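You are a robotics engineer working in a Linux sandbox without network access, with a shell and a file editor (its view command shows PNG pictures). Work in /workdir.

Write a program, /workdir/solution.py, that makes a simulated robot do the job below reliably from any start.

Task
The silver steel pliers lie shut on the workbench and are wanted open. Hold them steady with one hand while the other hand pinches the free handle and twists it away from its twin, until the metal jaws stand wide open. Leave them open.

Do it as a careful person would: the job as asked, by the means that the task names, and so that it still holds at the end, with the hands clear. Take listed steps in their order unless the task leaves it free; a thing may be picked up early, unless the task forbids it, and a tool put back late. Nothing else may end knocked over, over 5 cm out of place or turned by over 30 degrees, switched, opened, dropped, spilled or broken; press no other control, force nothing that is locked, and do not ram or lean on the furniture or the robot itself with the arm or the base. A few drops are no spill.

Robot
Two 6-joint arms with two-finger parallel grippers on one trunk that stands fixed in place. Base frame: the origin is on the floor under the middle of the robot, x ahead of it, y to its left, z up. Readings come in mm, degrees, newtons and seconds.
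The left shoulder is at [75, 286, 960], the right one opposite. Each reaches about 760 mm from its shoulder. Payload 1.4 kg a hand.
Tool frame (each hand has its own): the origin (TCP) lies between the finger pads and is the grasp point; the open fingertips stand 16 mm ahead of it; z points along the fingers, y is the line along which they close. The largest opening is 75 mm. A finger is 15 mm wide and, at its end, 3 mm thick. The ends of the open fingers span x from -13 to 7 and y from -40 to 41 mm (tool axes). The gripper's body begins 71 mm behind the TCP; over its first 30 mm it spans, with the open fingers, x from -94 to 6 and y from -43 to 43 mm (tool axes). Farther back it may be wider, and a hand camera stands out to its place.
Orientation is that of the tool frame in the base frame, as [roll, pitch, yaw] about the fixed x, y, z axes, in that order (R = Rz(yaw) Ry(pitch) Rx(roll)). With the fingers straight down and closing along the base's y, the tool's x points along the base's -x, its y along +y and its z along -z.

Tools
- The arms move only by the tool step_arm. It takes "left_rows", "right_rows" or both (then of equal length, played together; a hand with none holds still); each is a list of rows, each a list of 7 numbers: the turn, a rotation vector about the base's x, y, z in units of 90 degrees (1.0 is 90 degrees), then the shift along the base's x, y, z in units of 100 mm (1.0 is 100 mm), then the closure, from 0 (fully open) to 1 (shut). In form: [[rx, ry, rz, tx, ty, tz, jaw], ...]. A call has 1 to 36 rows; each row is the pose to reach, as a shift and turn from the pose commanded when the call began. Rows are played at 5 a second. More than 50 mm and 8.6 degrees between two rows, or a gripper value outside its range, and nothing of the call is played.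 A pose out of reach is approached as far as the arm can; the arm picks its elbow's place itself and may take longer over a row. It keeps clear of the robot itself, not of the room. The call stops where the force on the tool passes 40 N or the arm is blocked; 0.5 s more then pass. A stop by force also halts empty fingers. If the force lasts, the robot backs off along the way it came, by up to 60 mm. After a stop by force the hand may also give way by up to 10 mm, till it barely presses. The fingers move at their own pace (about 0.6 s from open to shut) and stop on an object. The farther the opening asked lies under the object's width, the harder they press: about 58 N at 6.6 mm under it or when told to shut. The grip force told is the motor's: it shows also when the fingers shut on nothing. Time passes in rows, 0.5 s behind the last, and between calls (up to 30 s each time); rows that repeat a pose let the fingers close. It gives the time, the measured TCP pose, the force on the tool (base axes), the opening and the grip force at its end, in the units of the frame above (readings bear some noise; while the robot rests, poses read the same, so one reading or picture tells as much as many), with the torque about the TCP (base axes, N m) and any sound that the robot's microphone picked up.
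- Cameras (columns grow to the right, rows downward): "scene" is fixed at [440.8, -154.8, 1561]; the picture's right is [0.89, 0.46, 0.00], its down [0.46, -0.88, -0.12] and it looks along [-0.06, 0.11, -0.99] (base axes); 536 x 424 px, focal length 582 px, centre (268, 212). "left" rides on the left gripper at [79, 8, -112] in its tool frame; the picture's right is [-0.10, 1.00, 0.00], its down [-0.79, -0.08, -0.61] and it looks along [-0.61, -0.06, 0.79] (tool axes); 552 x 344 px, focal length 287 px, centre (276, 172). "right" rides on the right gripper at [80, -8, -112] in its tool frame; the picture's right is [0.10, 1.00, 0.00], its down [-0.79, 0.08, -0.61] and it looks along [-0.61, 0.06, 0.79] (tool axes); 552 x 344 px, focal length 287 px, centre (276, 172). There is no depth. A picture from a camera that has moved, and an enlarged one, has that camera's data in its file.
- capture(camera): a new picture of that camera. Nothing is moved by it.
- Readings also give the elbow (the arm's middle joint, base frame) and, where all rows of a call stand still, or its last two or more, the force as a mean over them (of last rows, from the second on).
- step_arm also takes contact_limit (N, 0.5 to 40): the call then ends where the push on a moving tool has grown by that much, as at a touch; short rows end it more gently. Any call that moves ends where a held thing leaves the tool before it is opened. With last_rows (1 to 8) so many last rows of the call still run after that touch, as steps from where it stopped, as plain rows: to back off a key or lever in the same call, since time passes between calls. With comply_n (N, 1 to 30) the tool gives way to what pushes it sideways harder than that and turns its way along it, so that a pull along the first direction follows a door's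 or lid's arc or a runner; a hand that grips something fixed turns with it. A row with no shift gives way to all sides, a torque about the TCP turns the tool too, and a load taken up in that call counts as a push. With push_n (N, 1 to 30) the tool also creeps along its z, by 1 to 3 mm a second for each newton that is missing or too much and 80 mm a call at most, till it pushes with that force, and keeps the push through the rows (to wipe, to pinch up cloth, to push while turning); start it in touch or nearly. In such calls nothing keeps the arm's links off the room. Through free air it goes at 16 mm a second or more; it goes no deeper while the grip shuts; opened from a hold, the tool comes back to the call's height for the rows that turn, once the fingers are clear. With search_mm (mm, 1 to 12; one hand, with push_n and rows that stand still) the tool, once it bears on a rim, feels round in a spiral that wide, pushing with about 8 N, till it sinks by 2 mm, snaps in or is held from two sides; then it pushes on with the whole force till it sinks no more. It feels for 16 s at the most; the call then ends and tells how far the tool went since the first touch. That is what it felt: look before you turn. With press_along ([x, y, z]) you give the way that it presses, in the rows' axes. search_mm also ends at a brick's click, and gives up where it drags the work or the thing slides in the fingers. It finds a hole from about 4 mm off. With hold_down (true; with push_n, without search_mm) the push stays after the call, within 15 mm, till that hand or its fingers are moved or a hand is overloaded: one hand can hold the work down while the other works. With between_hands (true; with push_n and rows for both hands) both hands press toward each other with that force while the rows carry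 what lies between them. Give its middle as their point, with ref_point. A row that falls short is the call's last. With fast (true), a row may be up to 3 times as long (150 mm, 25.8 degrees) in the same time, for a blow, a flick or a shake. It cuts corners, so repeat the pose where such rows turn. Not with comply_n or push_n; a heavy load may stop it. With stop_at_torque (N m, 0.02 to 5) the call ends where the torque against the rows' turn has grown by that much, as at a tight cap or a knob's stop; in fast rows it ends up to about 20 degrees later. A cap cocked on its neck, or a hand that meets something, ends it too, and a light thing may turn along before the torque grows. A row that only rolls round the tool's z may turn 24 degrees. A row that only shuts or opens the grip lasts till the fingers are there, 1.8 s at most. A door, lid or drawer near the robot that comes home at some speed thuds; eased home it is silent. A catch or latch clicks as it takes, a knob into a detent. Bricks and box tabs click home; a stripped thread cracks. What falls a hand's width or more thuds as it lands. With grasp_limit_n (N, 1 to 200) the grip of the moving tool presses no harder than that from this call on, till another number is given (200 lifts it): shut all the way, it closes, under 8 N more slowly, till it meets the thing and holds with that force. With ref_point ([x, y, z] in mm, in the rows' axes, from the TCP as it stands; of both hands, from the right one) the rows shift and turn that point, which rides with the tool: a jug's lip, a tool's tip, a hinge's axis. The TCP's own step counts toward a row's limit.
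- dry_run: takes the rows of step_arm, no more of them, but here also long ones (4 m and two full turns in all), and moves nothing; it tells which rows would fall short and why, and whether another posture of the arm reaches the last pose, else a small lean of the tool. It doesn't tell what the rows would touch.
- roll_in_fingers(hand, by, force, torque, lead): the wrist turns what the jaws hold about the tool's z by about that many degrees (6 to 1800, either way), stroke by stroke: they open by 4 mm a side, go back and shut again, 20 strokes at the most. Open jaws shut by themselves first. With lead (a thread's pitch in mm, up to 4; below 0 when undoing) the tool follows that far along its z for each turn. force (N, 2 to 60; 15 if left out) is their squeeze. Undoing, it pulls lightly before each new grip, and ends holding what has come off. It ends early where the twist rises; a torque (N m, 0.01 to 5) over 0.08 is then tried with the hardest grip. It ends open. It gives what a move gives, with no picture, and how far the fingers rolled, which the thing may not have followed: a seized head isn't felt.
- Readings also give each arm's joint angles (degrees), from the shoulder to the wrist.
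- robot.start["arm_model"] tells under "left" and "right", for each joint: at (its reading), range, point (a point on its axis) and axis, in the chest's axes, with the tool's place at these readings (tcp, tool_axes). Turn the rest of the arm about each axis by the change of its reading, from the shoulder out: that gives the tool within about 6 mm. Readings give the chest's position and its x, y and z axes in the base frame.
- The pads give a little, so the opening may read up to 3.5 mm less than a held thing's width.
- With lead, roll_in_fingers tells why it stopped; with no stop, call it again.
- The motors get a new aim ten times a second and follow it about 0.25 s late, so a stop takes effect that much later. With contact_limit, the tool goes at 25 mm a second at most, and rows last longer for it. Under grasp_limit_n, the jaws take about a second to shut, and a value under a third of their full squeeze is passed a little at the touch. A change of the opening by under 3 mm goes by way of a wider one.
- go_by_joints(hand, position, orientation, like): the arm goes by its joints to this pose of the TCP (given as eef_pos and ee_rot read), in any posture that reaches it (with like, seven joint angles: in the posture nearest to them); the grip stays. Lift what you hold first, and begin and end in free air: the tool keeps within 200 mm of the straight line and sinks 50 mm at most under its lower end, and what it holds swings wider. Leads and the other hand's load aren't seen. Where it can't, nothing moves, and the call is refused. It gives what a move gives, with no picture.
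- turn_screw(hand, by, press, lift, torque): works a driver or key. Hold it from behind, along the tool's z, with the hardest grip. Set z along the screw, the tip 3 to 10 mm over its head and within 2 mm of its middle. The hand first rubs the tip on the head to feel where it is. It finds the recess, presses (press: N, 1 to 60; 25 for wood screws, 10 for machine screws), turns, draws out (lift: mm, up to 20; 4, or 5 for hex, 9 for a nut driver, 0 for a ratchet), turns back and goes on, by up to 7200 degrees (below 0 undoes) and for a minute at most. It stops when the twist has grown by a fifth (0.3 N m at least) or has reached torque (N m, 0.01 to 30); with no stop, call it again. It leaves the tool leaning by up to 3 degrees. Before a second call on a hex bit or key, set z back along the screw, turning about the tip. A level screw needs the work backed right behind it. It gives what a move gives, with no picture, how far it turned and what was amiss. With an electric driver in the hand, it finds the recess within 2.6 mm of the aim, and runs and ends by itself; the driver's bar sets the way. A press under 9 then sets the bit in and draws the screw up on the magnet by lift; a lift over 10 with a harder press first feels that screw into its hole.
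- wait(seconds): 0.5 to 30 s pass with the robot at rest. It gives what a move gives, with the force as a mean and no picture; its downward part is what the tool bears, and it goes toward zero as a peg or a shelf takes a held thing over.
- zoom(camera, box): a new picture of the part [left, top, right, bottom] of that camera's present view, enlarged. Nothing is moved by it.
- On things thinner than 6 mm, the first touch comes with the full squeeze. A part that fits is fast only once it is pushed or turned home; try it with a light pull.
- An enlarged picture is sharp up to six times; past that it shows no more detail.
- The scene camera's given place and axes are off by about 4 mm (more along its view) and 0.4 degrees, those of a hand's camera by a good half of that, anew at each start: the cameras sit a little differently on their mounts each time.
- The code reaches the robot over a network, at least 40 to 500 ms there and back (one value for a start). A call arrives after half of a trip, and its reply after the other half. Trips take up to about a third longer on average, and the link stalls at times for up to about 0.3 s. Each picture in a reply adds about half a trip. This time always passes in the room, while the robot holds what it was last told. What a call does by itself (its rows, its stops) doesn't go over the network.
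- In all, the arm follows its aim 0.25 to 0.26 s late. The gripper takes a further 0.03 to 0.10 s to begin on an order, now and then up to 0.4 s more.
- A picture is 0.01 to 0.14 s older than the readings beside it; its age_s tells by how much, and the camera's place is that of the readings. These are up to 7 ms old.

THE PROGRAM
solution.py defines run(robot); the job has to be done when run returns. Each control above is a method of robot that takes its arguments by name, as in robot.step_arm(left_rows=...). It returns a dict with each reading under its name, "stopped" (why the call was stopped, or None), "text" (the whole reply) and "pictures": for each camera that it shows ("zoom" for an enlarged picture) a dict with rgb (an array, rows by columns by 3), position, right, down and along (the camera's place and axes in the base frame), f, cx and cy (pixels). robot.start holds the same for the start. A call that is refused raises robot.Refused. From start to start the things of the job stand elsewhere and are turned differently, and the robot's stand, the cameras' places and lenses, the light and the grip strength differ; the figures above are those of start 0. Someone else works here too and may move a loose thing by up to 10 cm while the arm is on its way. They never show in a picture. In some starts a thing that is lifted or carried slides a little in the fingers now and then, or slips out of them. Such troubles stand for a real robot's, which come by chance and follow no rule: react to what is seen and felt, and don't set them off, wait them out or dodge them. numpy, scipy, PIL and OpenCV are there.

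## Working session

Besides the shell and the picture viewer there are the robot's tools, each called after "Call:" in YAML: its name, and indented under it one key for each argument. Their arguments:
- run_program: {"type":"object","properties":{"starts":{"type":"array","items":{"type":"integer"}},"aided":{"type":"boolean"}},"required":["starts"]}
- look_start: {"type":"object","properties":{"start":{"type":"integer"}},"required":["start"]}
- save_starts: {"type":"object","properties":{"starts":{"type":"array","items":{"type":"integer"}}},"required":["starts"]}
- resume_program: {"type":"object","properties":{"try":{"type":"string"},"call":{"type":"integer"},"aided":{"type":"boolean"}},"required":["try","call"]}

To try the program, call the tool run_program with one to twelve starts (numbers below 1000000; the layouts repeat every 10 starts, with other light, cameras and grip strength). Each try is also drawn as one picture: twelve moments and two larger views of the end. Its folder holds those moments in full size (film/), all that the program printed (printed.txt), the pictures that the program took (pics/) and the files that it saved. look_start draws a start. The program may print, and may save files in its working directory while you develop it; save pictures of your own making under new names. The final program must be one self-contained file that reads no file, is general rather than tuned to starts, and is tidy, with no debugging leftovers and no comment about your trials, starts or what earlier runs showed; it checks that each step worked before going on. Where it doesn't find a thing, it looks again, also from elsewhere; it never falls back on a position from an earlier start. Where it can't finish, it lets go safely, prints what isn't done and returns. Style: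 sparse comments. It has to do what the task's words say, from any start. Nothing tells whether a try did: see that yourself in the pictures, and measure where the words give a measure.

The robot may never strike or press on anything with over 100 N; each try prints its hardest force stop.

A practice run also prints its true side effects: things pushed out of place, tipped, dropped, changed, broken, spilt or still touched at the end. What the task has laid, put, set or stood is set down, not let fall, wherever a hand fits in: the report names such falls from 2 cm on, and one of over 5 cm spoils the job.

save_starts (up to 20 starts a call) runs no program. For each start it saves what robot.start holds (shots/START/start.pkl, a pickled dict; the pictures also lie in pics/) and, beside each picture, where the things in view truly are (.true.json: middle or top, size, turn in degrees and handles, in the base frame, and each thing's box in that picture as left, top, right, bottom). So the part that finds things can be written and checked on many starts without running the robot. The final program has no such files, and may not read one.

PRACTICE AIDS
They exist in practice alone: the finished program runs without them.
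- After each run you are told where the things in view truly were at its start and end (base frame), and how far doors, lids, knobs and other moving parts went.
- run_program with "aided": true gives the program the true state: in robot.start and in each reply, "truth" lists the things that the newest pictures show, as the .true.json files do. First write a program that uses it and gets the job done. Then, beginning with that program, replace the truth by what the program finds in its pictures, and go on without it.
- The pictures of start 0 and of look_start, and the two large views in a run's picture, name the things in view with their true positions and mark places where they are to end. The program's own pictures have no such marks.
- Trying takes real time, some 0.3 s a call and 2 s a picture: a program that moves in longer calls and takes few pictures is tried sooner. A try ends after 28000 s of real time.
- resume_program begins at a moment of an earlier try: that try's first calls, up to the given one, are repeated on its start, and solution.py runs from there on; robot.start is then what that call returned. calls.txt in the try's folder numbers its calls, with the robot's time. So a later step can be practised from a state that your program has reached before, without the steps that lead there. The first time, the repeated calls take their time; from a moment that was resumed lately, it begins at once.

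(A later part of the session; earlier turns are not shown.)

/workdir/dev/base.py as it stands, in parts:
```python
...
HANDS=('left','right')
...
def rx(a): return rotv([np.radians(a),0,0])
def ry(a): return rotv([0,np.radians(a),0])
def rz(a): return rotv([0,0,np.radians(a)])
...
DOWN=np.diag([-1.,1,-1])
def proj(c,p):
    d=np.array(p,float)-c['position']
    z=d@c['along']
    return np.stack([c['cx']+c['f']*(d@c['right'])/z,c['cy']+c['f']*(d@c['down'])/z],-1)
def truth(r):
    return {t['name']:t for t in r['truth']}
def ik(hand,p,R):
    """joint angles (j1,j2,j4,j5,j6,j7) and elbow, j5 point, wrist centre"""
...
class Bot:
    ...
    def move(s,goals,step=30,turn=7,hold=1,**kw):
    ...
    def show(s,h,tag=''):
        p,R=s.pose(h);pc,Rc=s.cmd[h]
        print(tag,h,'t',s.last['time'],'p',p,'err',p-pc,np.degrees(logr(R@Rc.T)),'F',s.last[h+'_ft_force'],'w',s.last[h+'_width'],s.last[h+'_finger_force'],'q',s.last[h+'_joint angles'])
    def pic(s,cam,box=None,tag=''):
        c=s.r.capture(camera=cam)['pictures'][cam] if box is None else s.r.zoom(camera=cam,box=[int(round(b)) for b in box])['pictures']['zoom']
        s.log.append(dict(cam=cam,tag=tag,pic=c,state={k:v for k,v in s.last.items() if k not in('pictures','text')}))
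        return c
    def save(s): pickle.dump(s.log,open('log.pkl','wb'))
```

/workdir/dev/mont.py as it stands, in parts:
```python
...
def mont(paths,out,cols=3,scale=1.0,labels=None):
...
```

View /workdir/dev/m.png

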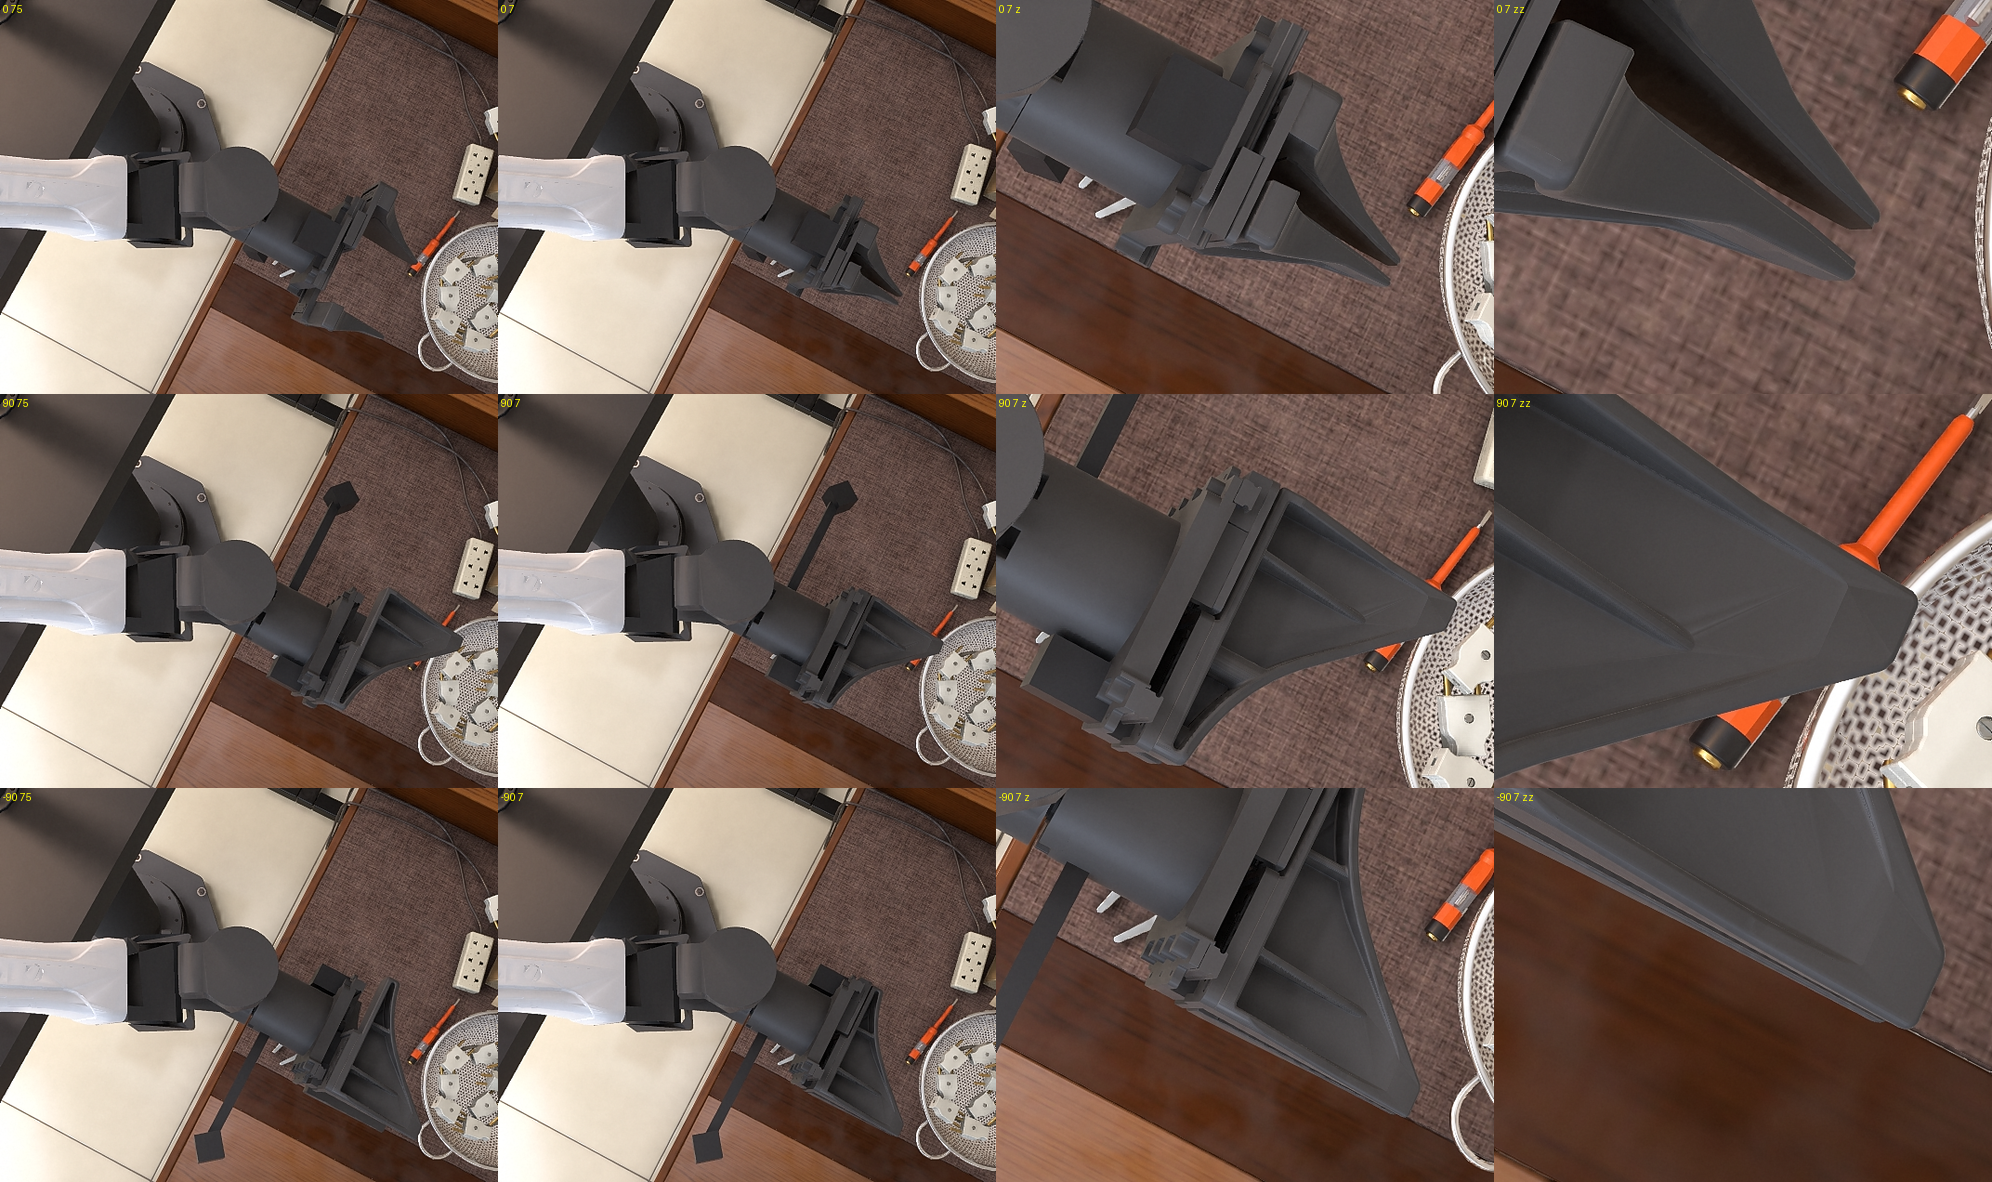

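```bash
cd /workdir; cat > dev/rect.py <<'E'
import sys; sys.path.insert(0,'dev')
from base import *
def rect(c,o,a,b,ra,rb,s,grid=10,gain=1):
    A,B=np.meshgrid(np.arange(ra[0],ra[1],1/s),np.arange(rb[0],rb[1],1/s))
    u=proj(c,o+A[...,None]*a+B[...,None]*b).astype(np.float32)
    im=cv2.remap(c['rgb'],u[...,0]-.5,u[...,1]-.5,cv2.INTER_CUBIC)
    im=np.clip(im*float(gain),0,255).astype(np.uint8)
    if grid:
        ov=im.copy()
        for g in range(int(np.ceil(ra[0]/grid)*grid),ra[1],grid):
            x=int((g-ra[0])*s); cv2.line(ov,(x,0),(x,ov.shape[0]),(0,255,0) if g else (255,0,0),1); cv2.putText(im,str(g),(x+1,10),0,.35,(255,255,0))
        for g in range(int(np.ceil(rb[0]/grid)*grid),rb[1],grid):
            y=int((g-rb[0])*s); cv2.line(ov,(0,y),(ov.shape[1],y),(0,255,0) if g else (255,0,0),1); cv2.putText(im,str(g),(1,y-1),0,.35,(255,255,0))
        im=cv2.addWeighted(im,.7,ov,.3,0)
    return im
E
python3 - <<'E'
import sys; sys.path.insert(0,'dev')
from rect import *; from mont import mont
L={l['tag']:l for l in pickle.load(open('runs/004_start0/log.pkl','rb'))}
def ps(l): return np.array(l['state']['right_eef_pos']),Rot.from_euler('xyz',l['state']['right_ee_rot'],degrees=True).as_matrix()
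ims=[]
for t,ax,ra,rb,s in [('90 7',0,(-300,40),(-130,120),2.8),('0 7',1,(-300,40),(-125,125),2.8),('90 7 z',0,(-130,40),(-105,20),5.6),('0 7 z',1,(-130,40),(-62,62),5.6)]:
    p,R=ps(L[t]); o=p if ax==0 else p-R[:,0]*30
    ims.append(rect(L[t]['pic'],o,R[:,2],R[:,ax],ra,rb,s,20 if s<3 else 10,1.7))
mont(ims,'dev/m.png',2)
E
```

```text
(no output)
```

View /workdir/dev/m.png

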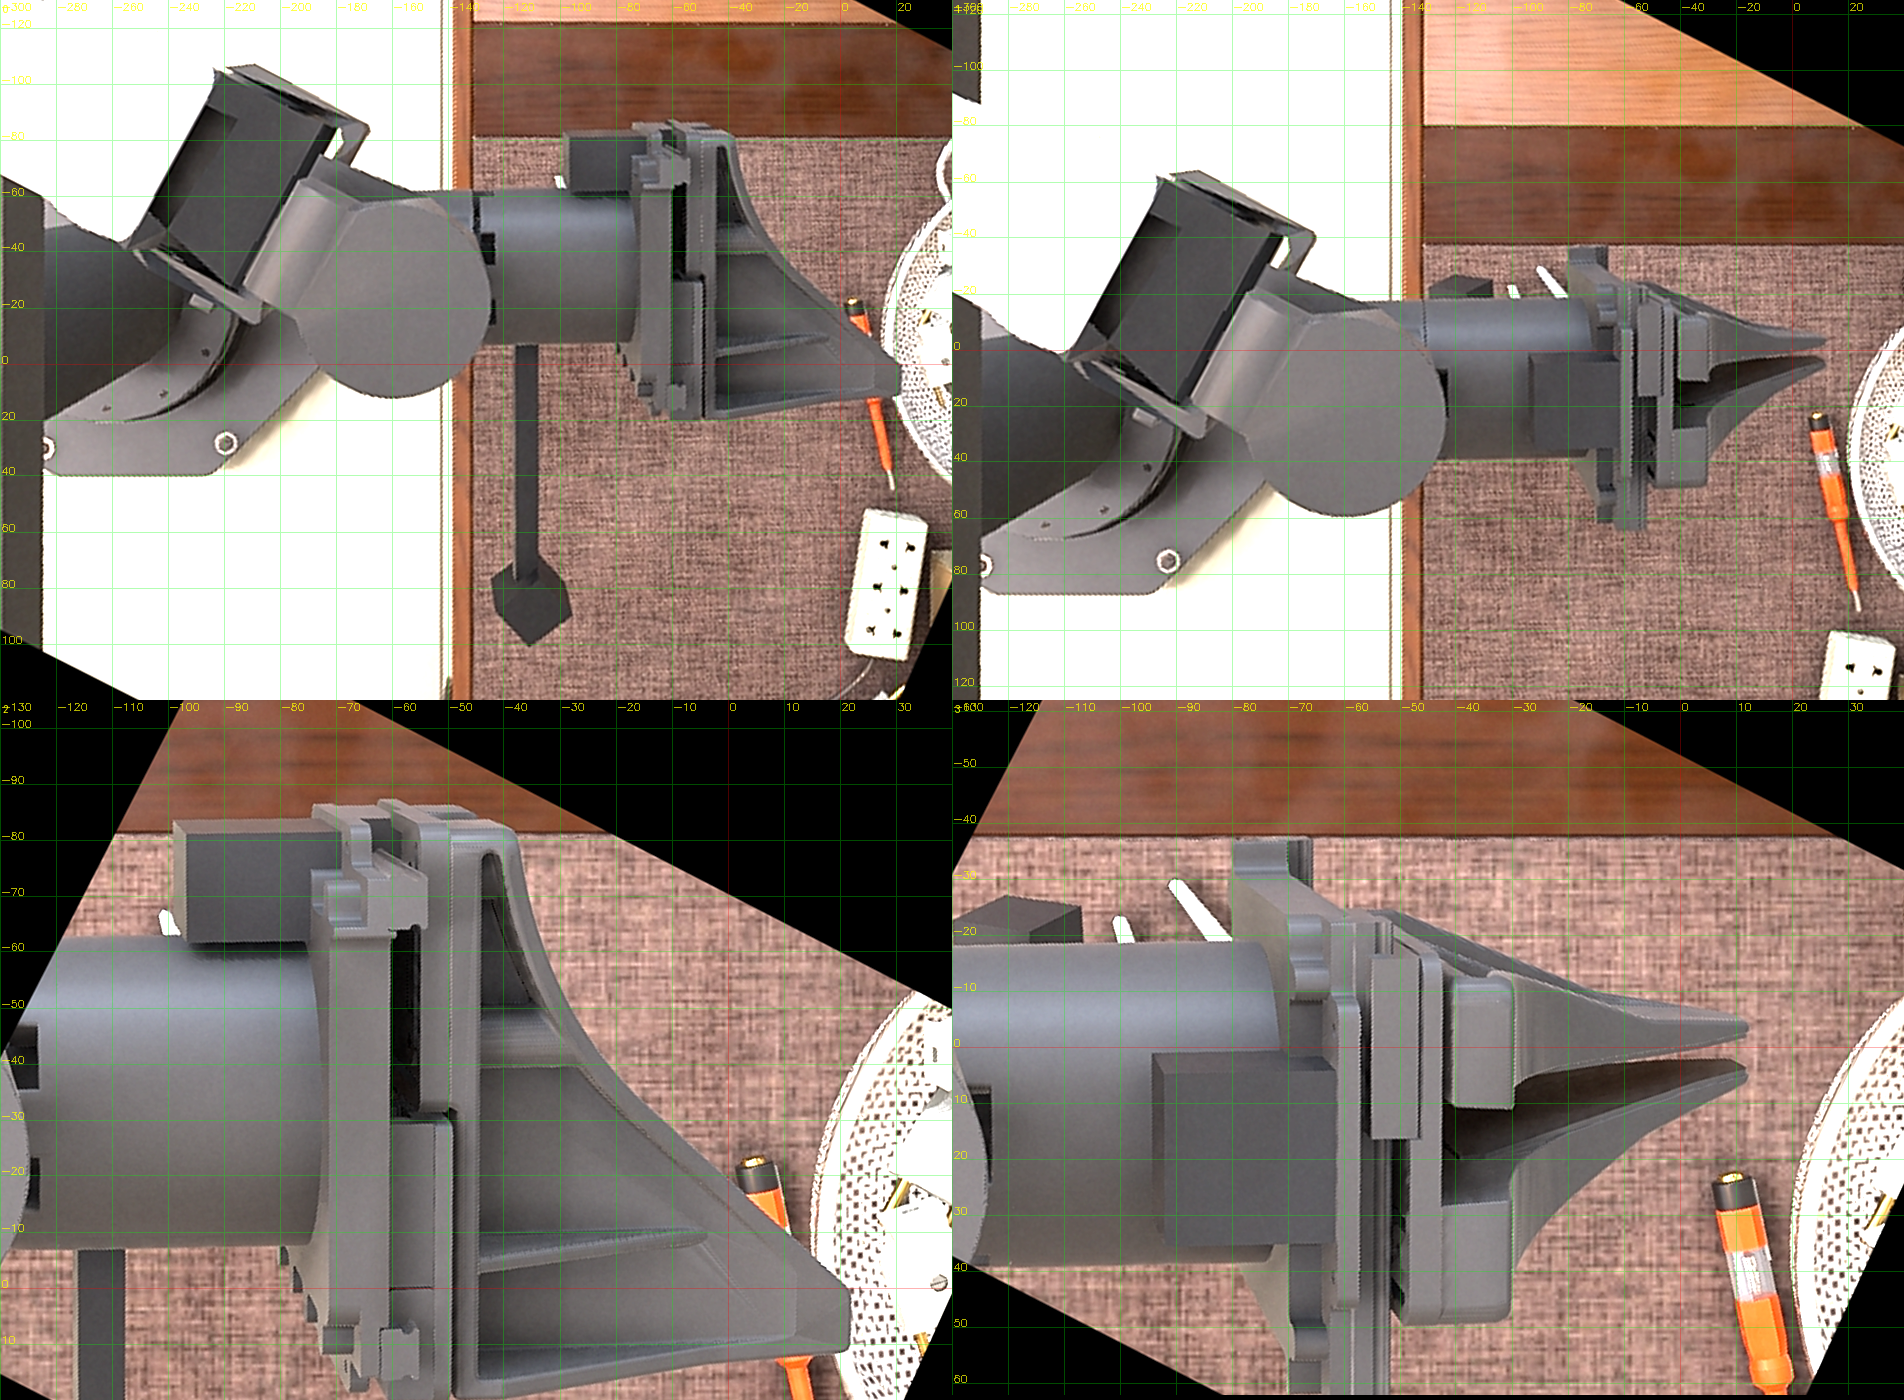

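```bash
cd /workdir; cat > dev/e2.py <<'E'
def run(robot):
    b=Bot(robot); sc=robot.start['pictures']['scene']
    T=truth(robot.start); piv=np.array(T['pliers handle']['pivot']); cen=np.array(T['steel pliers']['centre'])
    b.move({'left':(np.array([263,280,990.]),DOWN,None),'right':(np.array([263,-300,990.]),DOWN,None)})
    u=proj(sc,cen); b.pic('scene',[u[0]-48,u[1]-38,u[0]+48,u[1]+38],'scene')
    for yaw,lean,hgt in ((0,0,50),(-25,20,40),(-60,30,40),(-60,-25,40),(60,-25,40),(60,0,40),(60,25,40)):
        R=rz(yaw)@DOWN@ry(lean); p=cen+[0,0,10]-R[:,2]*hgt-R[:,0]*(-15)
        q,L=ik('right',p,R); print(q,L)
        if L>510 or abs(q[3])>88 or abs(q[5])>118: continue
        b.move({'right':(p+[0,0,20],R,0)},hold=1)
        b.move({'right':(p,R,0)},hold=4); b.show('right')
        c=b.pic('right',tag=f'{yaw} {lean}')
        u=proj(c,cen); b.pic('right',[u[0]-110,u[1]-70,u[0]+110,u[1]+70],f'{yaw} {lean} z')
    b.save()
E
cat dev/base.py dev/e2.py > solution.py
```

```text
(no output)
```

Call:
run_program:
  starts: [0]
  aided: true

```text
start 0: the program ran to its end; ended at 23 s after 14 calls; force stops 0; side effects: none; picture: runs/005_start0/film.png
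truly, at the start (base frame, mm): steel pliers middle [516.0, -96.0, 724.0], turned -81.0 degrees; pliers handle middle [509.0, -85.0, 725.0], turned to 0.0 degrees (shut 0.0, open 36.0); extension cord middle [482.0, 282.0, 673.0]
truly, at the end (base frame, mm): steel pliers middle [516.0, -96.0, 724.0], turned -81.0 degrees; pliers handle middle [509.0, -85.0, 725.0], turned to 0.0 degrees (shut 0.0, open 36.0); orange tester screwdriver middle [680.0, 1.0, 726.0], turned -12.0 degrees; white plug middle [722.0, -21.0, 740.0], turned 161.0 degrees; white plug middle [728.0, -59.0, 733.0], turned -151.0 degrees; white plug middle [747.0, -100.0, 737.0], turned 85.0 degrees; steel colander middle [775.0, -44.0, 763.0], turned -117.0 degrees; white plug middle [765.0, 7.0, 734.0], turned 137.0 degrees; white plug middle [784.0, -108.0, 737.0], turned -82.0 degrees; white plug middle [793.0, -63.0, 733.0], turned 150.0 degrees; white plug middle [787.0, -28.0, 743.0], turned -72.0 degrees; three-way socket block middle [687.0, 123.0, 730.0], turned -171.0 degrees; white plug middle [790.0, -4.0, 740.0], turned -49.0 degrees; white plug middle [824.0, -70.0, 747.0], turned -21.0 degrees; white plug middle [832.0, -38.0, 737.0], turned 150.0 degrees; right box flap middle [797.0, 85.0, 787.0], turned to 212.0 degrees (shut 0.0, open 212.0)
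truly, parts that move: pliers handle turns from 0 (shut) to 36 (open) degrees: 0 at the start, 0 to 0 on the way, 0 at the end; right box flap turns from 0 (shut) to 212 (open) degrees: 212 at the start, 212 to 212 on the way, 212 at the end
[22.8 74.2 31.3 74.5 90.  22.8] 510.22467322820313
[16.6 87.  13.8 94.4 76.9 39.9] 568.601325549304
[10.1 88.8 13.8 88.5 62.  67.3] 522.7284446800122
[ 31.1  63.3  57.   60.3 115.   91.2] 479.9930968278844
 right t 8.7 p [503.9 -68.2 772.6] err [3.1 1.4 8.7] [ 0.8 -0.7  0.1] F [-0.6, -0.9, 0.4] w 75.0 0.1 q [30.9, 62.1, 0.0, 57.1, 60.2, 114.7, 90.9]
[ 19.6  47.4  88.9  24.1  74.1 -37.7] 409.1399469284368
 right t 16.7 p [ 502.6 -120.8  769.9] err [1.8 1.6 6. ] [-0.  -0.6 -0.1] F [-4.2, -0.2, 2.0] w 75.0 0.1 q [19.8, 46.7, 0.0, 88.8, 24.4, 74.3, -37.6]
[ 26.   72.8  36.4  70.8  90.  -34. ] 506.2405583840219
 right t 21.8 p [ 510.9 -108.7  779.3] err [2.4 0.3 5.3] [ 0.7 -0.4  0. ] F [1.7, 1.1, 0.9] w 75.0 0.1 q [25.7, 72.3, 0.0, 36.0, 71.0, 89.6, -34.3]
[ 30.5  88.4  13.8 100.  102.  -27.1] 603.2801118580287
```

```bash
cd /workdir; python3 - <<'E'
import sys; sys.path.insert(0,'dev')
from rect import *; from mont import mont
L=pickle.load(open('runs/005_start0/log.pkl','rb'))
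ims=[]
for l in L[1:]:
    im=l['pic']['rgb'].copy()
    u=proj(l['pic'],[527,-61,728]); cv2.circle(im,tuple(int(x) for x in u),3,(255,0,0),1)
    ims.append(im)
mont(ims,'dev/m.png',2,1.5,[l['tag'] for l in L[1:]])
a=np.radians(-81+146.5)
U=np.array([np.cos(a),np.sin(a),0]);V=np.array([-np.sin(a),np.cos(a),0])
im=rect(L[0]['pic'],np.array([527,-61,727.]),U,-V,(-115,45),(-40,40),11,10)
cv2.imwrite('dev/c.png',im[...,::-1])
E
```

```text
(no output)
```

View /workdir/dev/m.png

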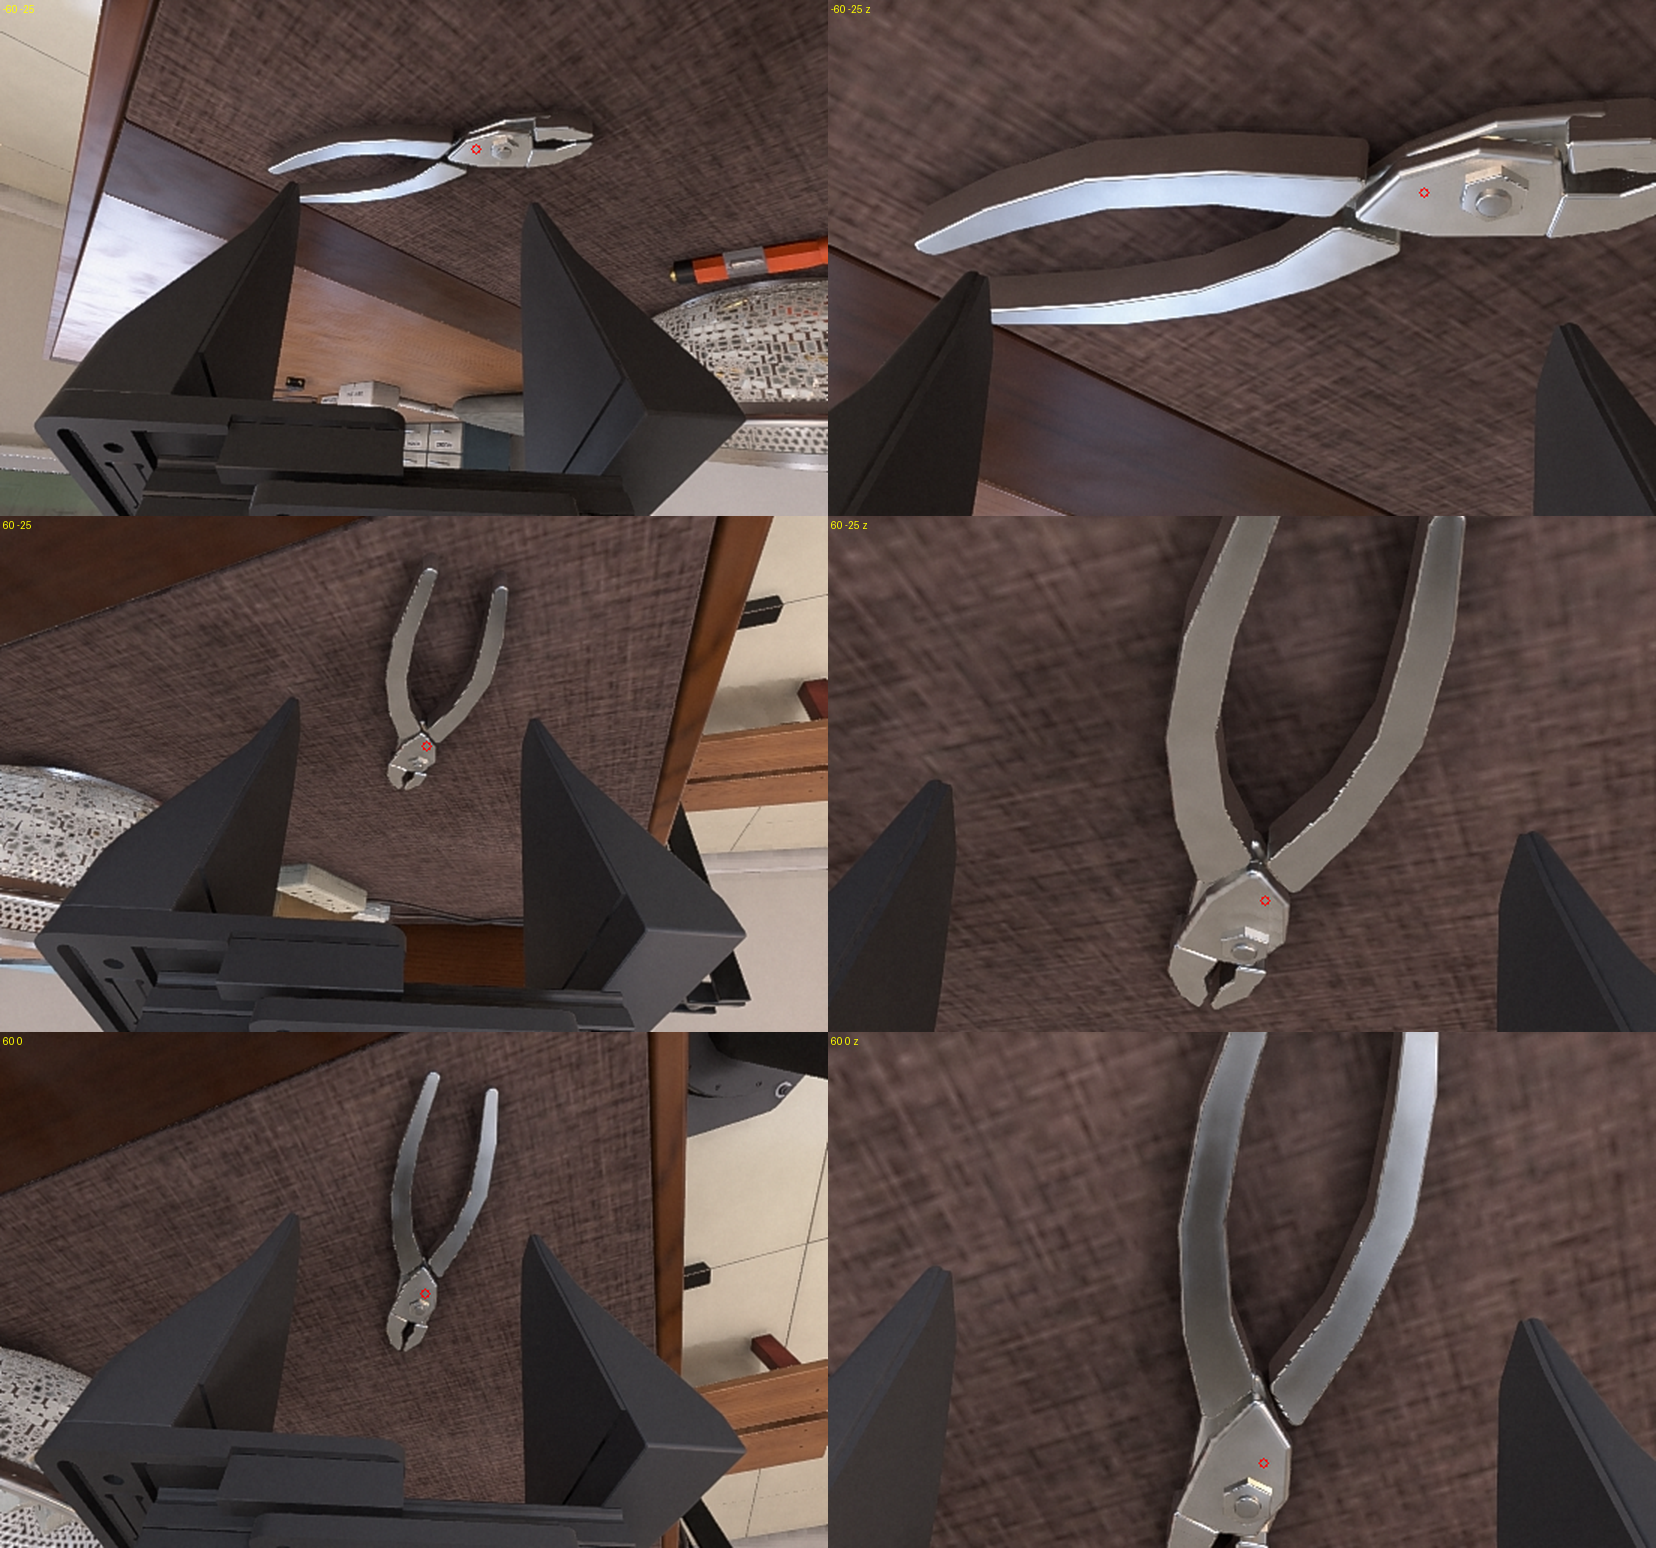

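View /workdir/dev/c.png

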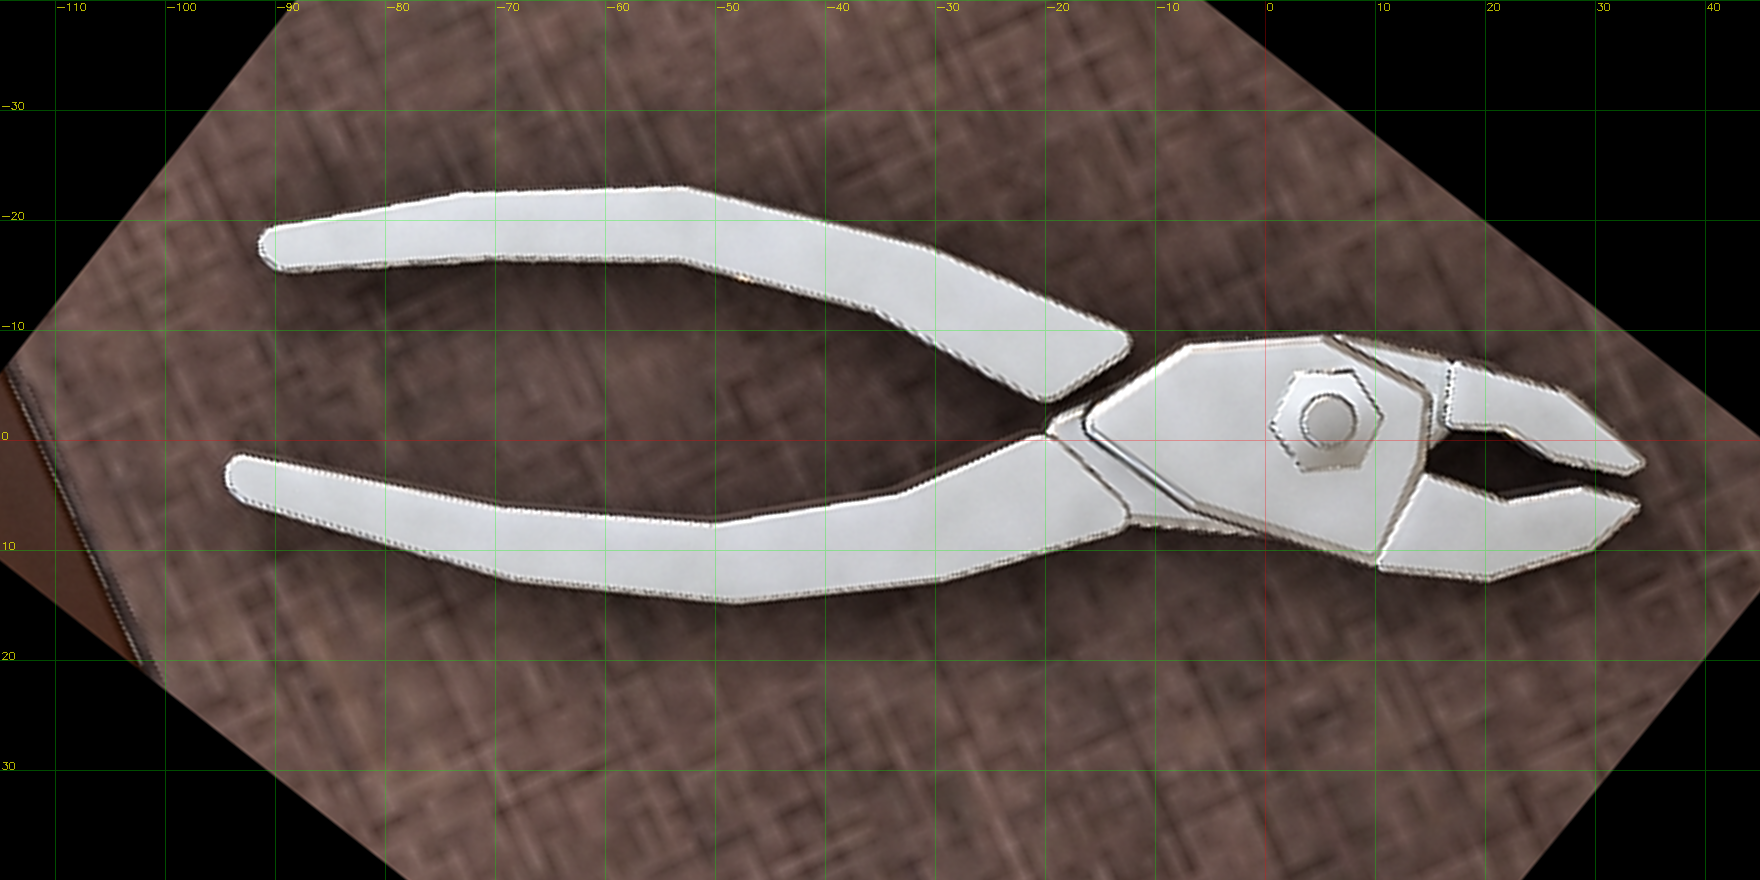

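```bash
cd /workdir; cat > dev/geo.py <<'E'
import sys; sys.path.insert(0,'dev')
from base import *
raw=dict(
fh=[(-91.5,-18),(-90,-19.4),(-73,-22.4),(-53,-23),(-30,-17.3),(-13,-10),(-12.3,-8.5),(-19.8,-3.4),(-21,-3.7),(-35.5,-11.8),(-53,-16.3),(-71,-16.5),(-89.5,-15.5)],
fj=[(-16.3,-1.5),(-7,-8.6),(5.5,-9.2),(14.8,-4.7),(14.5,3.2),(22,5.5),(29,4.3),(33.5,5.3),(34,6.3),(29.8,10),(20.5,12.6),(10.3,11.6),(-7,6)],
bh=[(-94.5,3),(-93,1.3),(-69,6.3),(-50,7.6),(-33.5,5),(-20,-0.6),(-12.4,7),(-13,8.3),(-29.5,12.7),(-48,14.8),(-68.5,12.7),(-93.3,5.6)],
bj=[(16.3,-1.2),(16.7,-7.2),(27.3,-4.4),(34.4,2),(33,3.2),(26,1.8),(21.5,-1.0)])
P={}
for k,v in raw.items():
    a=(np.array(v)-[5.8,-1.7])*[1,-1]
    P[k]=a@rz(3.3)[:2,:2].T
if __name__=='__main__':
    for k in P: print(k,P[k].round(1).tolist())
E
python3 dev/geo.py
```

```text
fh [[-98.1, 10.7], [-96.7, 12.2], [-79.9, 16.1], [-59.9, 17.9], [-36.6, 13.5], [-19.2, 7.2], [-18.5, 5.7], [-25.7, 0.2], [-26.9, 0.5], [-41.8, 7.7], [-59.5, 11.2], [-77.5, 10.4], [-95.9, 8.3]]
fj [[-22.1, -1.5], [-13.2, 6.2], [-0.7, 7.5], [8.8, 3.5], [9.0, -4.4], [16.6, -6.3], [23.5, -4.7], [28.1, -5.4], [28.6, -6.4], [24.6, -10.3], [15.5, -13.4], [5.3, -13.0], [-12.3, -8.4]]
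bh [[-99.9, -10.5], [-98.5, -8.7], [-74.2, -12.3], [-55.2, -12.5], [-38.8, -9.0], [-25.7, -2.6], [-17.7, -9.7], [-18.2, -11.1], [-34.4, -16.4], [-52.8, -19.6], [-73.3, -18.7], [-98.5, -13.0]]
bj [[10.5, 0.1], [10.6, 6.1], [21.3, 3.9], [28.8, -2.0], [27.4, -3.3], [20.4, -2.3], [15.7, 0.2]]
```

```bash
cd /workdir; cat > dev/feas.py <<'E'
import sys; sys.path.insert(0,'dev')
from geo import *
import itertools
def box(p,lo,hi):
    d=np.maximum(np.array(lo)-p,p-np.array(hi))
    return np.linalg.norm(np.maximum(d,0),axis=-1)+np.minimum(d.max(-1),0)
def sdf(p,w):
    x,y,z=p[...,0],np.abs(p[...,1]),p[...,2]; b=16-z
    fing=np.max([(-5-.9*b-x)/1.35,x-5.5-.07*b,w/2-y,(y-w/2-3-.29*b)/1.04,-b,b-62],0)
    cyl=np.maximum(np.hypot(x+44,y)-30,np.maximum(z+80,-200-z))
    return np.min([fing,box(p,(-94,-45,-82),(12,45,-44)),cyl,box(p,(-16,-10,-121),(70,10,-109)),np.linalg.norm(p-[82,0,-116],axis=-1)-24],0)
def hand_pts(w):
    pts=[]
    for b in (0,4,8,14,22,32,45,60):
        for x in np.linspace(-5-.9*b,5.5+.07*b,3+b//10):
            for y in (w/2,w/2+3+.29*b):
                pts+=[(x,y,16-b),(x,-y,16-b)]
    for x in np.linspace(-94,12,6):
        for y in np.linspace(-45,45,5):
            for z in(-82,-44): pts.append((x,y,z))
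    for z in (-100,-130,-160,-195):
        for a in np.arange(0,6.28,.785): pts.append((-44+30*np.cos(a),30*np.sin(a),z))
    for x in range(-10,80,15): pts+= [(x,-8,-115),(x,8,-115)]
    for d in np.vstack([np.eye(3),-np.eye(3),np.array(list(itertools.product((-1,1),repeat=3)))/1.73]): pts.append(np.array([82,0,-116])+24*d)
    return np.array(pts,float)
CU=np.array([-98,-77,-57,-38.]);CV={1:np.array([10.2,13.3,14.4,10.6]),-1:-np.array([10.9,15.1,16,13.])}
def grip(side,u,flip,th,ph,ps,w):
    v=np.interp(u,CU,CV[side]); t=np.degrees(np.arctan2(np.interp(u+6,CU,CV[side])-np.interp(u-6,CU,CV[side]),12))
    R=rz(t+ps+180*flip)@rx(ph)@DOWN@ry(th)
    tips=np.array([(x,y,16) for x in(-5,5.5) for y in(-w/2-3,w/2+3)])@R.T
    c=R@np.array([-3 if th>0 else 3 if th<0 else 0,0,14.])
    p=np.array([u-c[0],v-c[1],-tips[:,2].min()])
    return p,R
def outline(keys):
    o=[]
    for k in keys:
        a=P[k]
        for i in range(len(a)):
            b=a[(i+1)%len(a)];n=int(np.linalg.norm(b-a[i])/3)+1
            o+=[a[i]+(b-a[i])*j/n for j in range(n)]
    o=np.array(o); return np.c_[o,np.full(len(o),8.)]
def margin(hand,p,R):
    q,L=ik(hand,p,R)
    return np.min([(507-L)/2,86-np.abs(q[...,3]),86-np.abs(q[...,4]-90),116-np.abs(q[...,5])],0)
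W=20
if __name__=='__main__':
  for PH in (0,10,20):
    C={}
    for side in (1,-1):
        other=outline(['bh','bj','fj'] if side==1 else ['fh','bj','fj'])
        c=[]
        for a in itertools.product((-50,-60,-70,-80,-90),(0,1),range(-35,41,5),sorted({-PH,-PH//2,0,PH//2,PH}),(-10,0,10) if side==1 else (0,)):
            p,R=grip(side,*a,W)
            if sdf((other-p)@R,W).min()>2.5: c.append((a,p,R))
        C[side]=c
    hp=hand_pts(W)
    pp=np.array([c[1] for c in C[1]]);pR=np.array([c[2] for c in C[1]])
    hpp=np.array([c[1] for c in C[-1]]);hR=np.array([c[2] for c in C[-1]])
    wp=np.einsum('nij,kj->nki',pR,hp)+pp[:,None]
    clear=np.zeros((len(hpp),len(pp)))
    for i,(a,p,R) in enumerate(C[-1]):
        clear[i]=sdf(((wp-p)@R).astype(np.float32),7).min(1)
    print(PH,clear.shape,(clear>6).mean())
    pickle.dump((C,clear),open(f'dev/feas{PH}.pkl','wb'))
E
time python3 dev/feas.py
cat > dev/feas2.py <<'E'
import sys; sys.path.insert(0,'dev')
from feas import *
import json
def best(C,clear,x,y,yaw,minc=6):
    Rw=rz(yaw);t=np.array([x,y,720.])
    pp=np.array([c[1] for c in C[1]]);pR=np.array([c[2] for c in C[1]])
    hpp=np.array([c[1] for c in C[-1]]);hR=np.array([c[2] for c in C[-1]])
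    out=[]
    for H,Pl in (HANDS,HANDS[::-1]):
        mh=margin(H,hpp@Rw.T+t,Rw@hR)
        R2=Rw@rz(-38)
        mp=np.minimum(margin(Pl,pp@Rw.T+t,Rw@pR),margin(Pl,pp@R2.T+t,R2@pR))
        M=np.where(clear>minc,np.minimum(mh[:,None],mp[None]),-999)
        i,j=np.unravel_index(M.argmax(),M.shape)
        out.append((round(M[i,j],1),H,C[-1][i][0],C[1][j][0],round(clear[i,j],1)))
    return max(out)
if __name__=='__main__':
  for PH in (0,10,20):
    C,clear=pickle.load(open(f'dev/feas{PH}.pkl','rb')); print(PH)
    for s in range(10):
        T={t['name']:t for t in json.load(open(f'shots/{s}/pics/000_scene.true.json'))['things']}
        pv=T['pliers handle']['pivot'];yaw=(T['steel pliers']['yaw']+143.2+180)%360-180
        print(s,pv[:2],round(yaw),best(C,clear,pv[0],pv[1],yaw))
    for cx in (480,530,580,630):
        print(cx,[int(best(C,clear,cx+35*np.cos(np.radians(a)),35*np.sin(np.radians(a)),a)[0]) for a in range(-180,180,15)])
E
python3 dev/feas2.py
```

```text
0 (139, 388) 0.002113772899206408
10 (675, 1986) 0.010548655402633247
20 (658, 1946) 0.027215830461987337
0
0 [527.0, -61.0] 62 (np.float64(-27.2), 'right', (-90, 1, 40, 0, 0), (-50, 1, -20, 0, 10), np.float64(6.9))
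1 [653.0, 66.0] -60 (np.float64(-75.9), 'left', (-70, 1, 35, 0, 0), (-50, 0, 10, 0, -10), np.float64(6.1))
2 [537.0, -196.0] -124 (np.float64(-69.2), 'left', (-80, 1, 0, 0, 0), (-60, 0, 30, 0, 10), np.float64(7.3))
3 [499.0, 43.0] -141 (np.float64(-44.1), 'left', (-80, 1, 20, 0, 0), (-50, 0, 10, 0, -10), np.float64(7.3))
4 [565.0, -54.0] 36 (np.float64(-18.0), 'left', (-90, 1, 40, 0, 0), (-50, 0, -15, 0, -10), np.float64(11.8))
5 [616.0, -166.0] -7 (np.float64(-26.8), 'left', (-70, 1, 35, 0, 0), (-50, 0, -5, 0, -10), np.float64(6.1))
6 [478.0, 26.0] 72 (np.float64(-19.2), 'right', (-70, 1, 35, 0, 0), (-50, 0, -5, 0, -10), np.float64(6.1))
7 [511.0, 12.0] -117 (np.float64(-35.5), 'left', (-90, 1, 35, 0, 0), (-50, 1, -25, 0, -10), np.float64(6.5))
8 [461.0, 184.0] 143 (np.float64(-53.5), 'right', (-50, 0, 5, 0, 0), (-70, 1, 30, 0, -10), np.float64(6.4))
9 [644.0, -98.0] 28 (np.float64(-36.2), 'left', (-90, 1, 40, 0, 0), (-50, 0, -15, 0, -10), np.float64(11.8))
480 [-37, -35, -34, -33, -21, 8, 23, 2, -19, 0, 10, 17, -3, -4, 4, 8, -9, -16, 3, 14, 1, -18, -33, -31]
530 [-47, -54, -54, -51, -44, -16, 11, 1, -16, -22, -12, -4, -9, -22, -14, -7, -24, -13, -3, 8, -14, -39, -49, -52]
580 [-70, -63, -55, -53, -47, -41, -11, -22, -29, -37, -34, -27, -20, -34, -34, -25, -31, -27, -17, -16, -39, -59, -61, -68]
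630 [-92, -86, -78, -69, -58, -48, -36, -44, -52, -45, -53, -50, -42, -39, -48, -44, -48, -49, -40, -35, -61, -76, -84, -91]
10
0 [527.0, -61.0] 62 (np.float64(-13.6), 'right', (-90, 0, -35, 10, 0), (-70, 0, 25, -10, 10), np.float64(9.1))
1 [653.0, 66.0] -60 (np.float64(-50.6), 'left', (-80, 1, 30, -5, 0), (-50, 1, -35, -10, -10), np.float64(6.2))
2 [537.0, -196.0] -124 (np.float64(-43.7), 'left', (-90, 1, -20, -10, 0), (-70, 0, 35, -5, 10), np.float64(8.4))
3 [499.0, 43.0] -141 (np.float64(-22.2), 'left', (-60, 0, 35, 10, 0), (-90, 1, -30, 10, 0), np.float64(6.6))
4 [565.0, -54.0] 36 (np.float64(-12.2), 'right', (-50, 0, -15, 10, 0), (-90, 1, 20, 10, 0), np.float64(6.6))
5 [616.0, -166.0] -7 (np.float64(-26.6), 'left', (-70, 1, 30, -5, 0), (-50, 0, 0, 0, 0), np.float64(6.1))
6 [478.0, 26.0] 72 (np.float64(16.5), 'right', (-90, 0, -35, 0, 0), (-50, 0, 20, -10, 10), np.float64(6.9))
7 [511.0, 12.0] -117 (np.float64(9.1), 'left', (-60, 1, 30, -10, 0), (-50, 1, -35, 10, -10), np.float64(7.0))
8 [461.0, 184.0] 143 (np.float64(-25.5), 'left', (-90, 1, 5, -5, 0), (-50, 0, -5, -10, 0), np.float64(10.2))
9 [644.0, -98.0] 28 (np.float64(-32.5), 'right', (-50, 0, -15, 10, 0), (-70, 1, 30, 10, 0), np.float64(7.3))
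480 [-8, 2, 11, 10, 23, 35, 23, 22, 28, 23, 29, 18, -3, -1, 10, 10, 15, 14, 10, 17, 5, 4, 7, 6]
530 [-15, -11, -3, -11, -1, 20, 24, 4, 4, 0, 7, 11, -8, -10, 3, -3, -7, 4, 7, 8, -3, -13, -5, -9]
580 [-26, -17, -25, -34, -26, -1, 3, 1, -13, -23, -14, -11, -13, -22, -14, -16, -25, -9, -2, -10, -14, -36, -24, -25]
630 [-33, -40, -47, -44, -46, -26, -19, -20, -27, -32, -37, -34, -20, -35, -35, -26, -28, -22, -16, -23, -29, -42, -46, -41]
20
0 [527.0, -61.0] 62 (np.float64(15.5), 'right', (-80, 0, -35, 20, 0), (-50, 0, -25, -20, -10), np.float64(8.0))
1 [653.0, 66.0] -60 (np.float64(-34.4), 'right', (-60, 0, 5, 20, 0), (-90, 1, 15, -10, -10), np.float64(7.9))
2 [537.0, -196.0] -124 (np.float64(-17.4), 'left', (-50, 1, 25, -20, 0), (-50, 1, -35, 20, -10), np.float64(6.1))
3 [499.0, 43.0] -141 (np.float64(17.8), 'left', (-90, 1, -5, -20, 0), (-50, 1, -35, 20, -10), np.float64(6.2))
4 [565.0, -54.0] 36 (np.float64(33.2), 'right', (-80, 0, -35, 20, 0), (-50, 0, -35, -20, -10), np.float64(7.6))
5 [616.0, -166.0] -7 (np.float64(-3.0), 'right', (-50, 0, -5, 20, 0), (-90, 0, -35, -20, 0), np.float64(8.3))
6 [478.0, 26.0] 72 (np.float64(32.9), 'right', (-80, 0, -35, 20, 0), (-50, 0, 5, -20, -10), np.float64(10.0))
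7 [511.0, 12.0] -117 (np.float64(14.8), 'left', (-60, 1, 35, -20, 0), (-50, 1, -35, 10, -10), np.float64(7.0))
8 [461.0, 184.0] 143 (np.float64(7.1), 'left', (-50, 1, -35, -20, 0), (-90, 1, -30, 20, 10), np.float64(10.1))
9 [644.0, -98.0] 28 (np.float64(-9.4), 'right', (-80, 0, -35, 20, 0), (-50, 0, -35, -20, -10), np.float64(7.6))
480 [51, 38, 23, 37, 44, 40, 23, 28, 36, 36, 43, 32, 39, 57, 67, 55, 42, 31, 20, 18, 20, 25, 36, 49]
530 [28, 15, 6, 13, 21, 28, 25, 19, 12, 13, 20, 12, 14, 36, 54, 55, 38, 13, 11, 8, 9, 23, 35, 39]
580 [5, -8, -16, -10, -1, 5, 10, 7, -11, -10, -2, -5, -9, 12, 30, 34, 13, -1, 5, -1, -4, 0, 13, 16]
630 [-18, -28, -38, -33, -25, -18, -10, -13, -16, -26, -25, -29, -16, -12, 6, 10, -10, -8, -8, -9, -23, -23, -10, -6]
real	3m58.248s
user	3m34.130s
sys	0m23.537s
```

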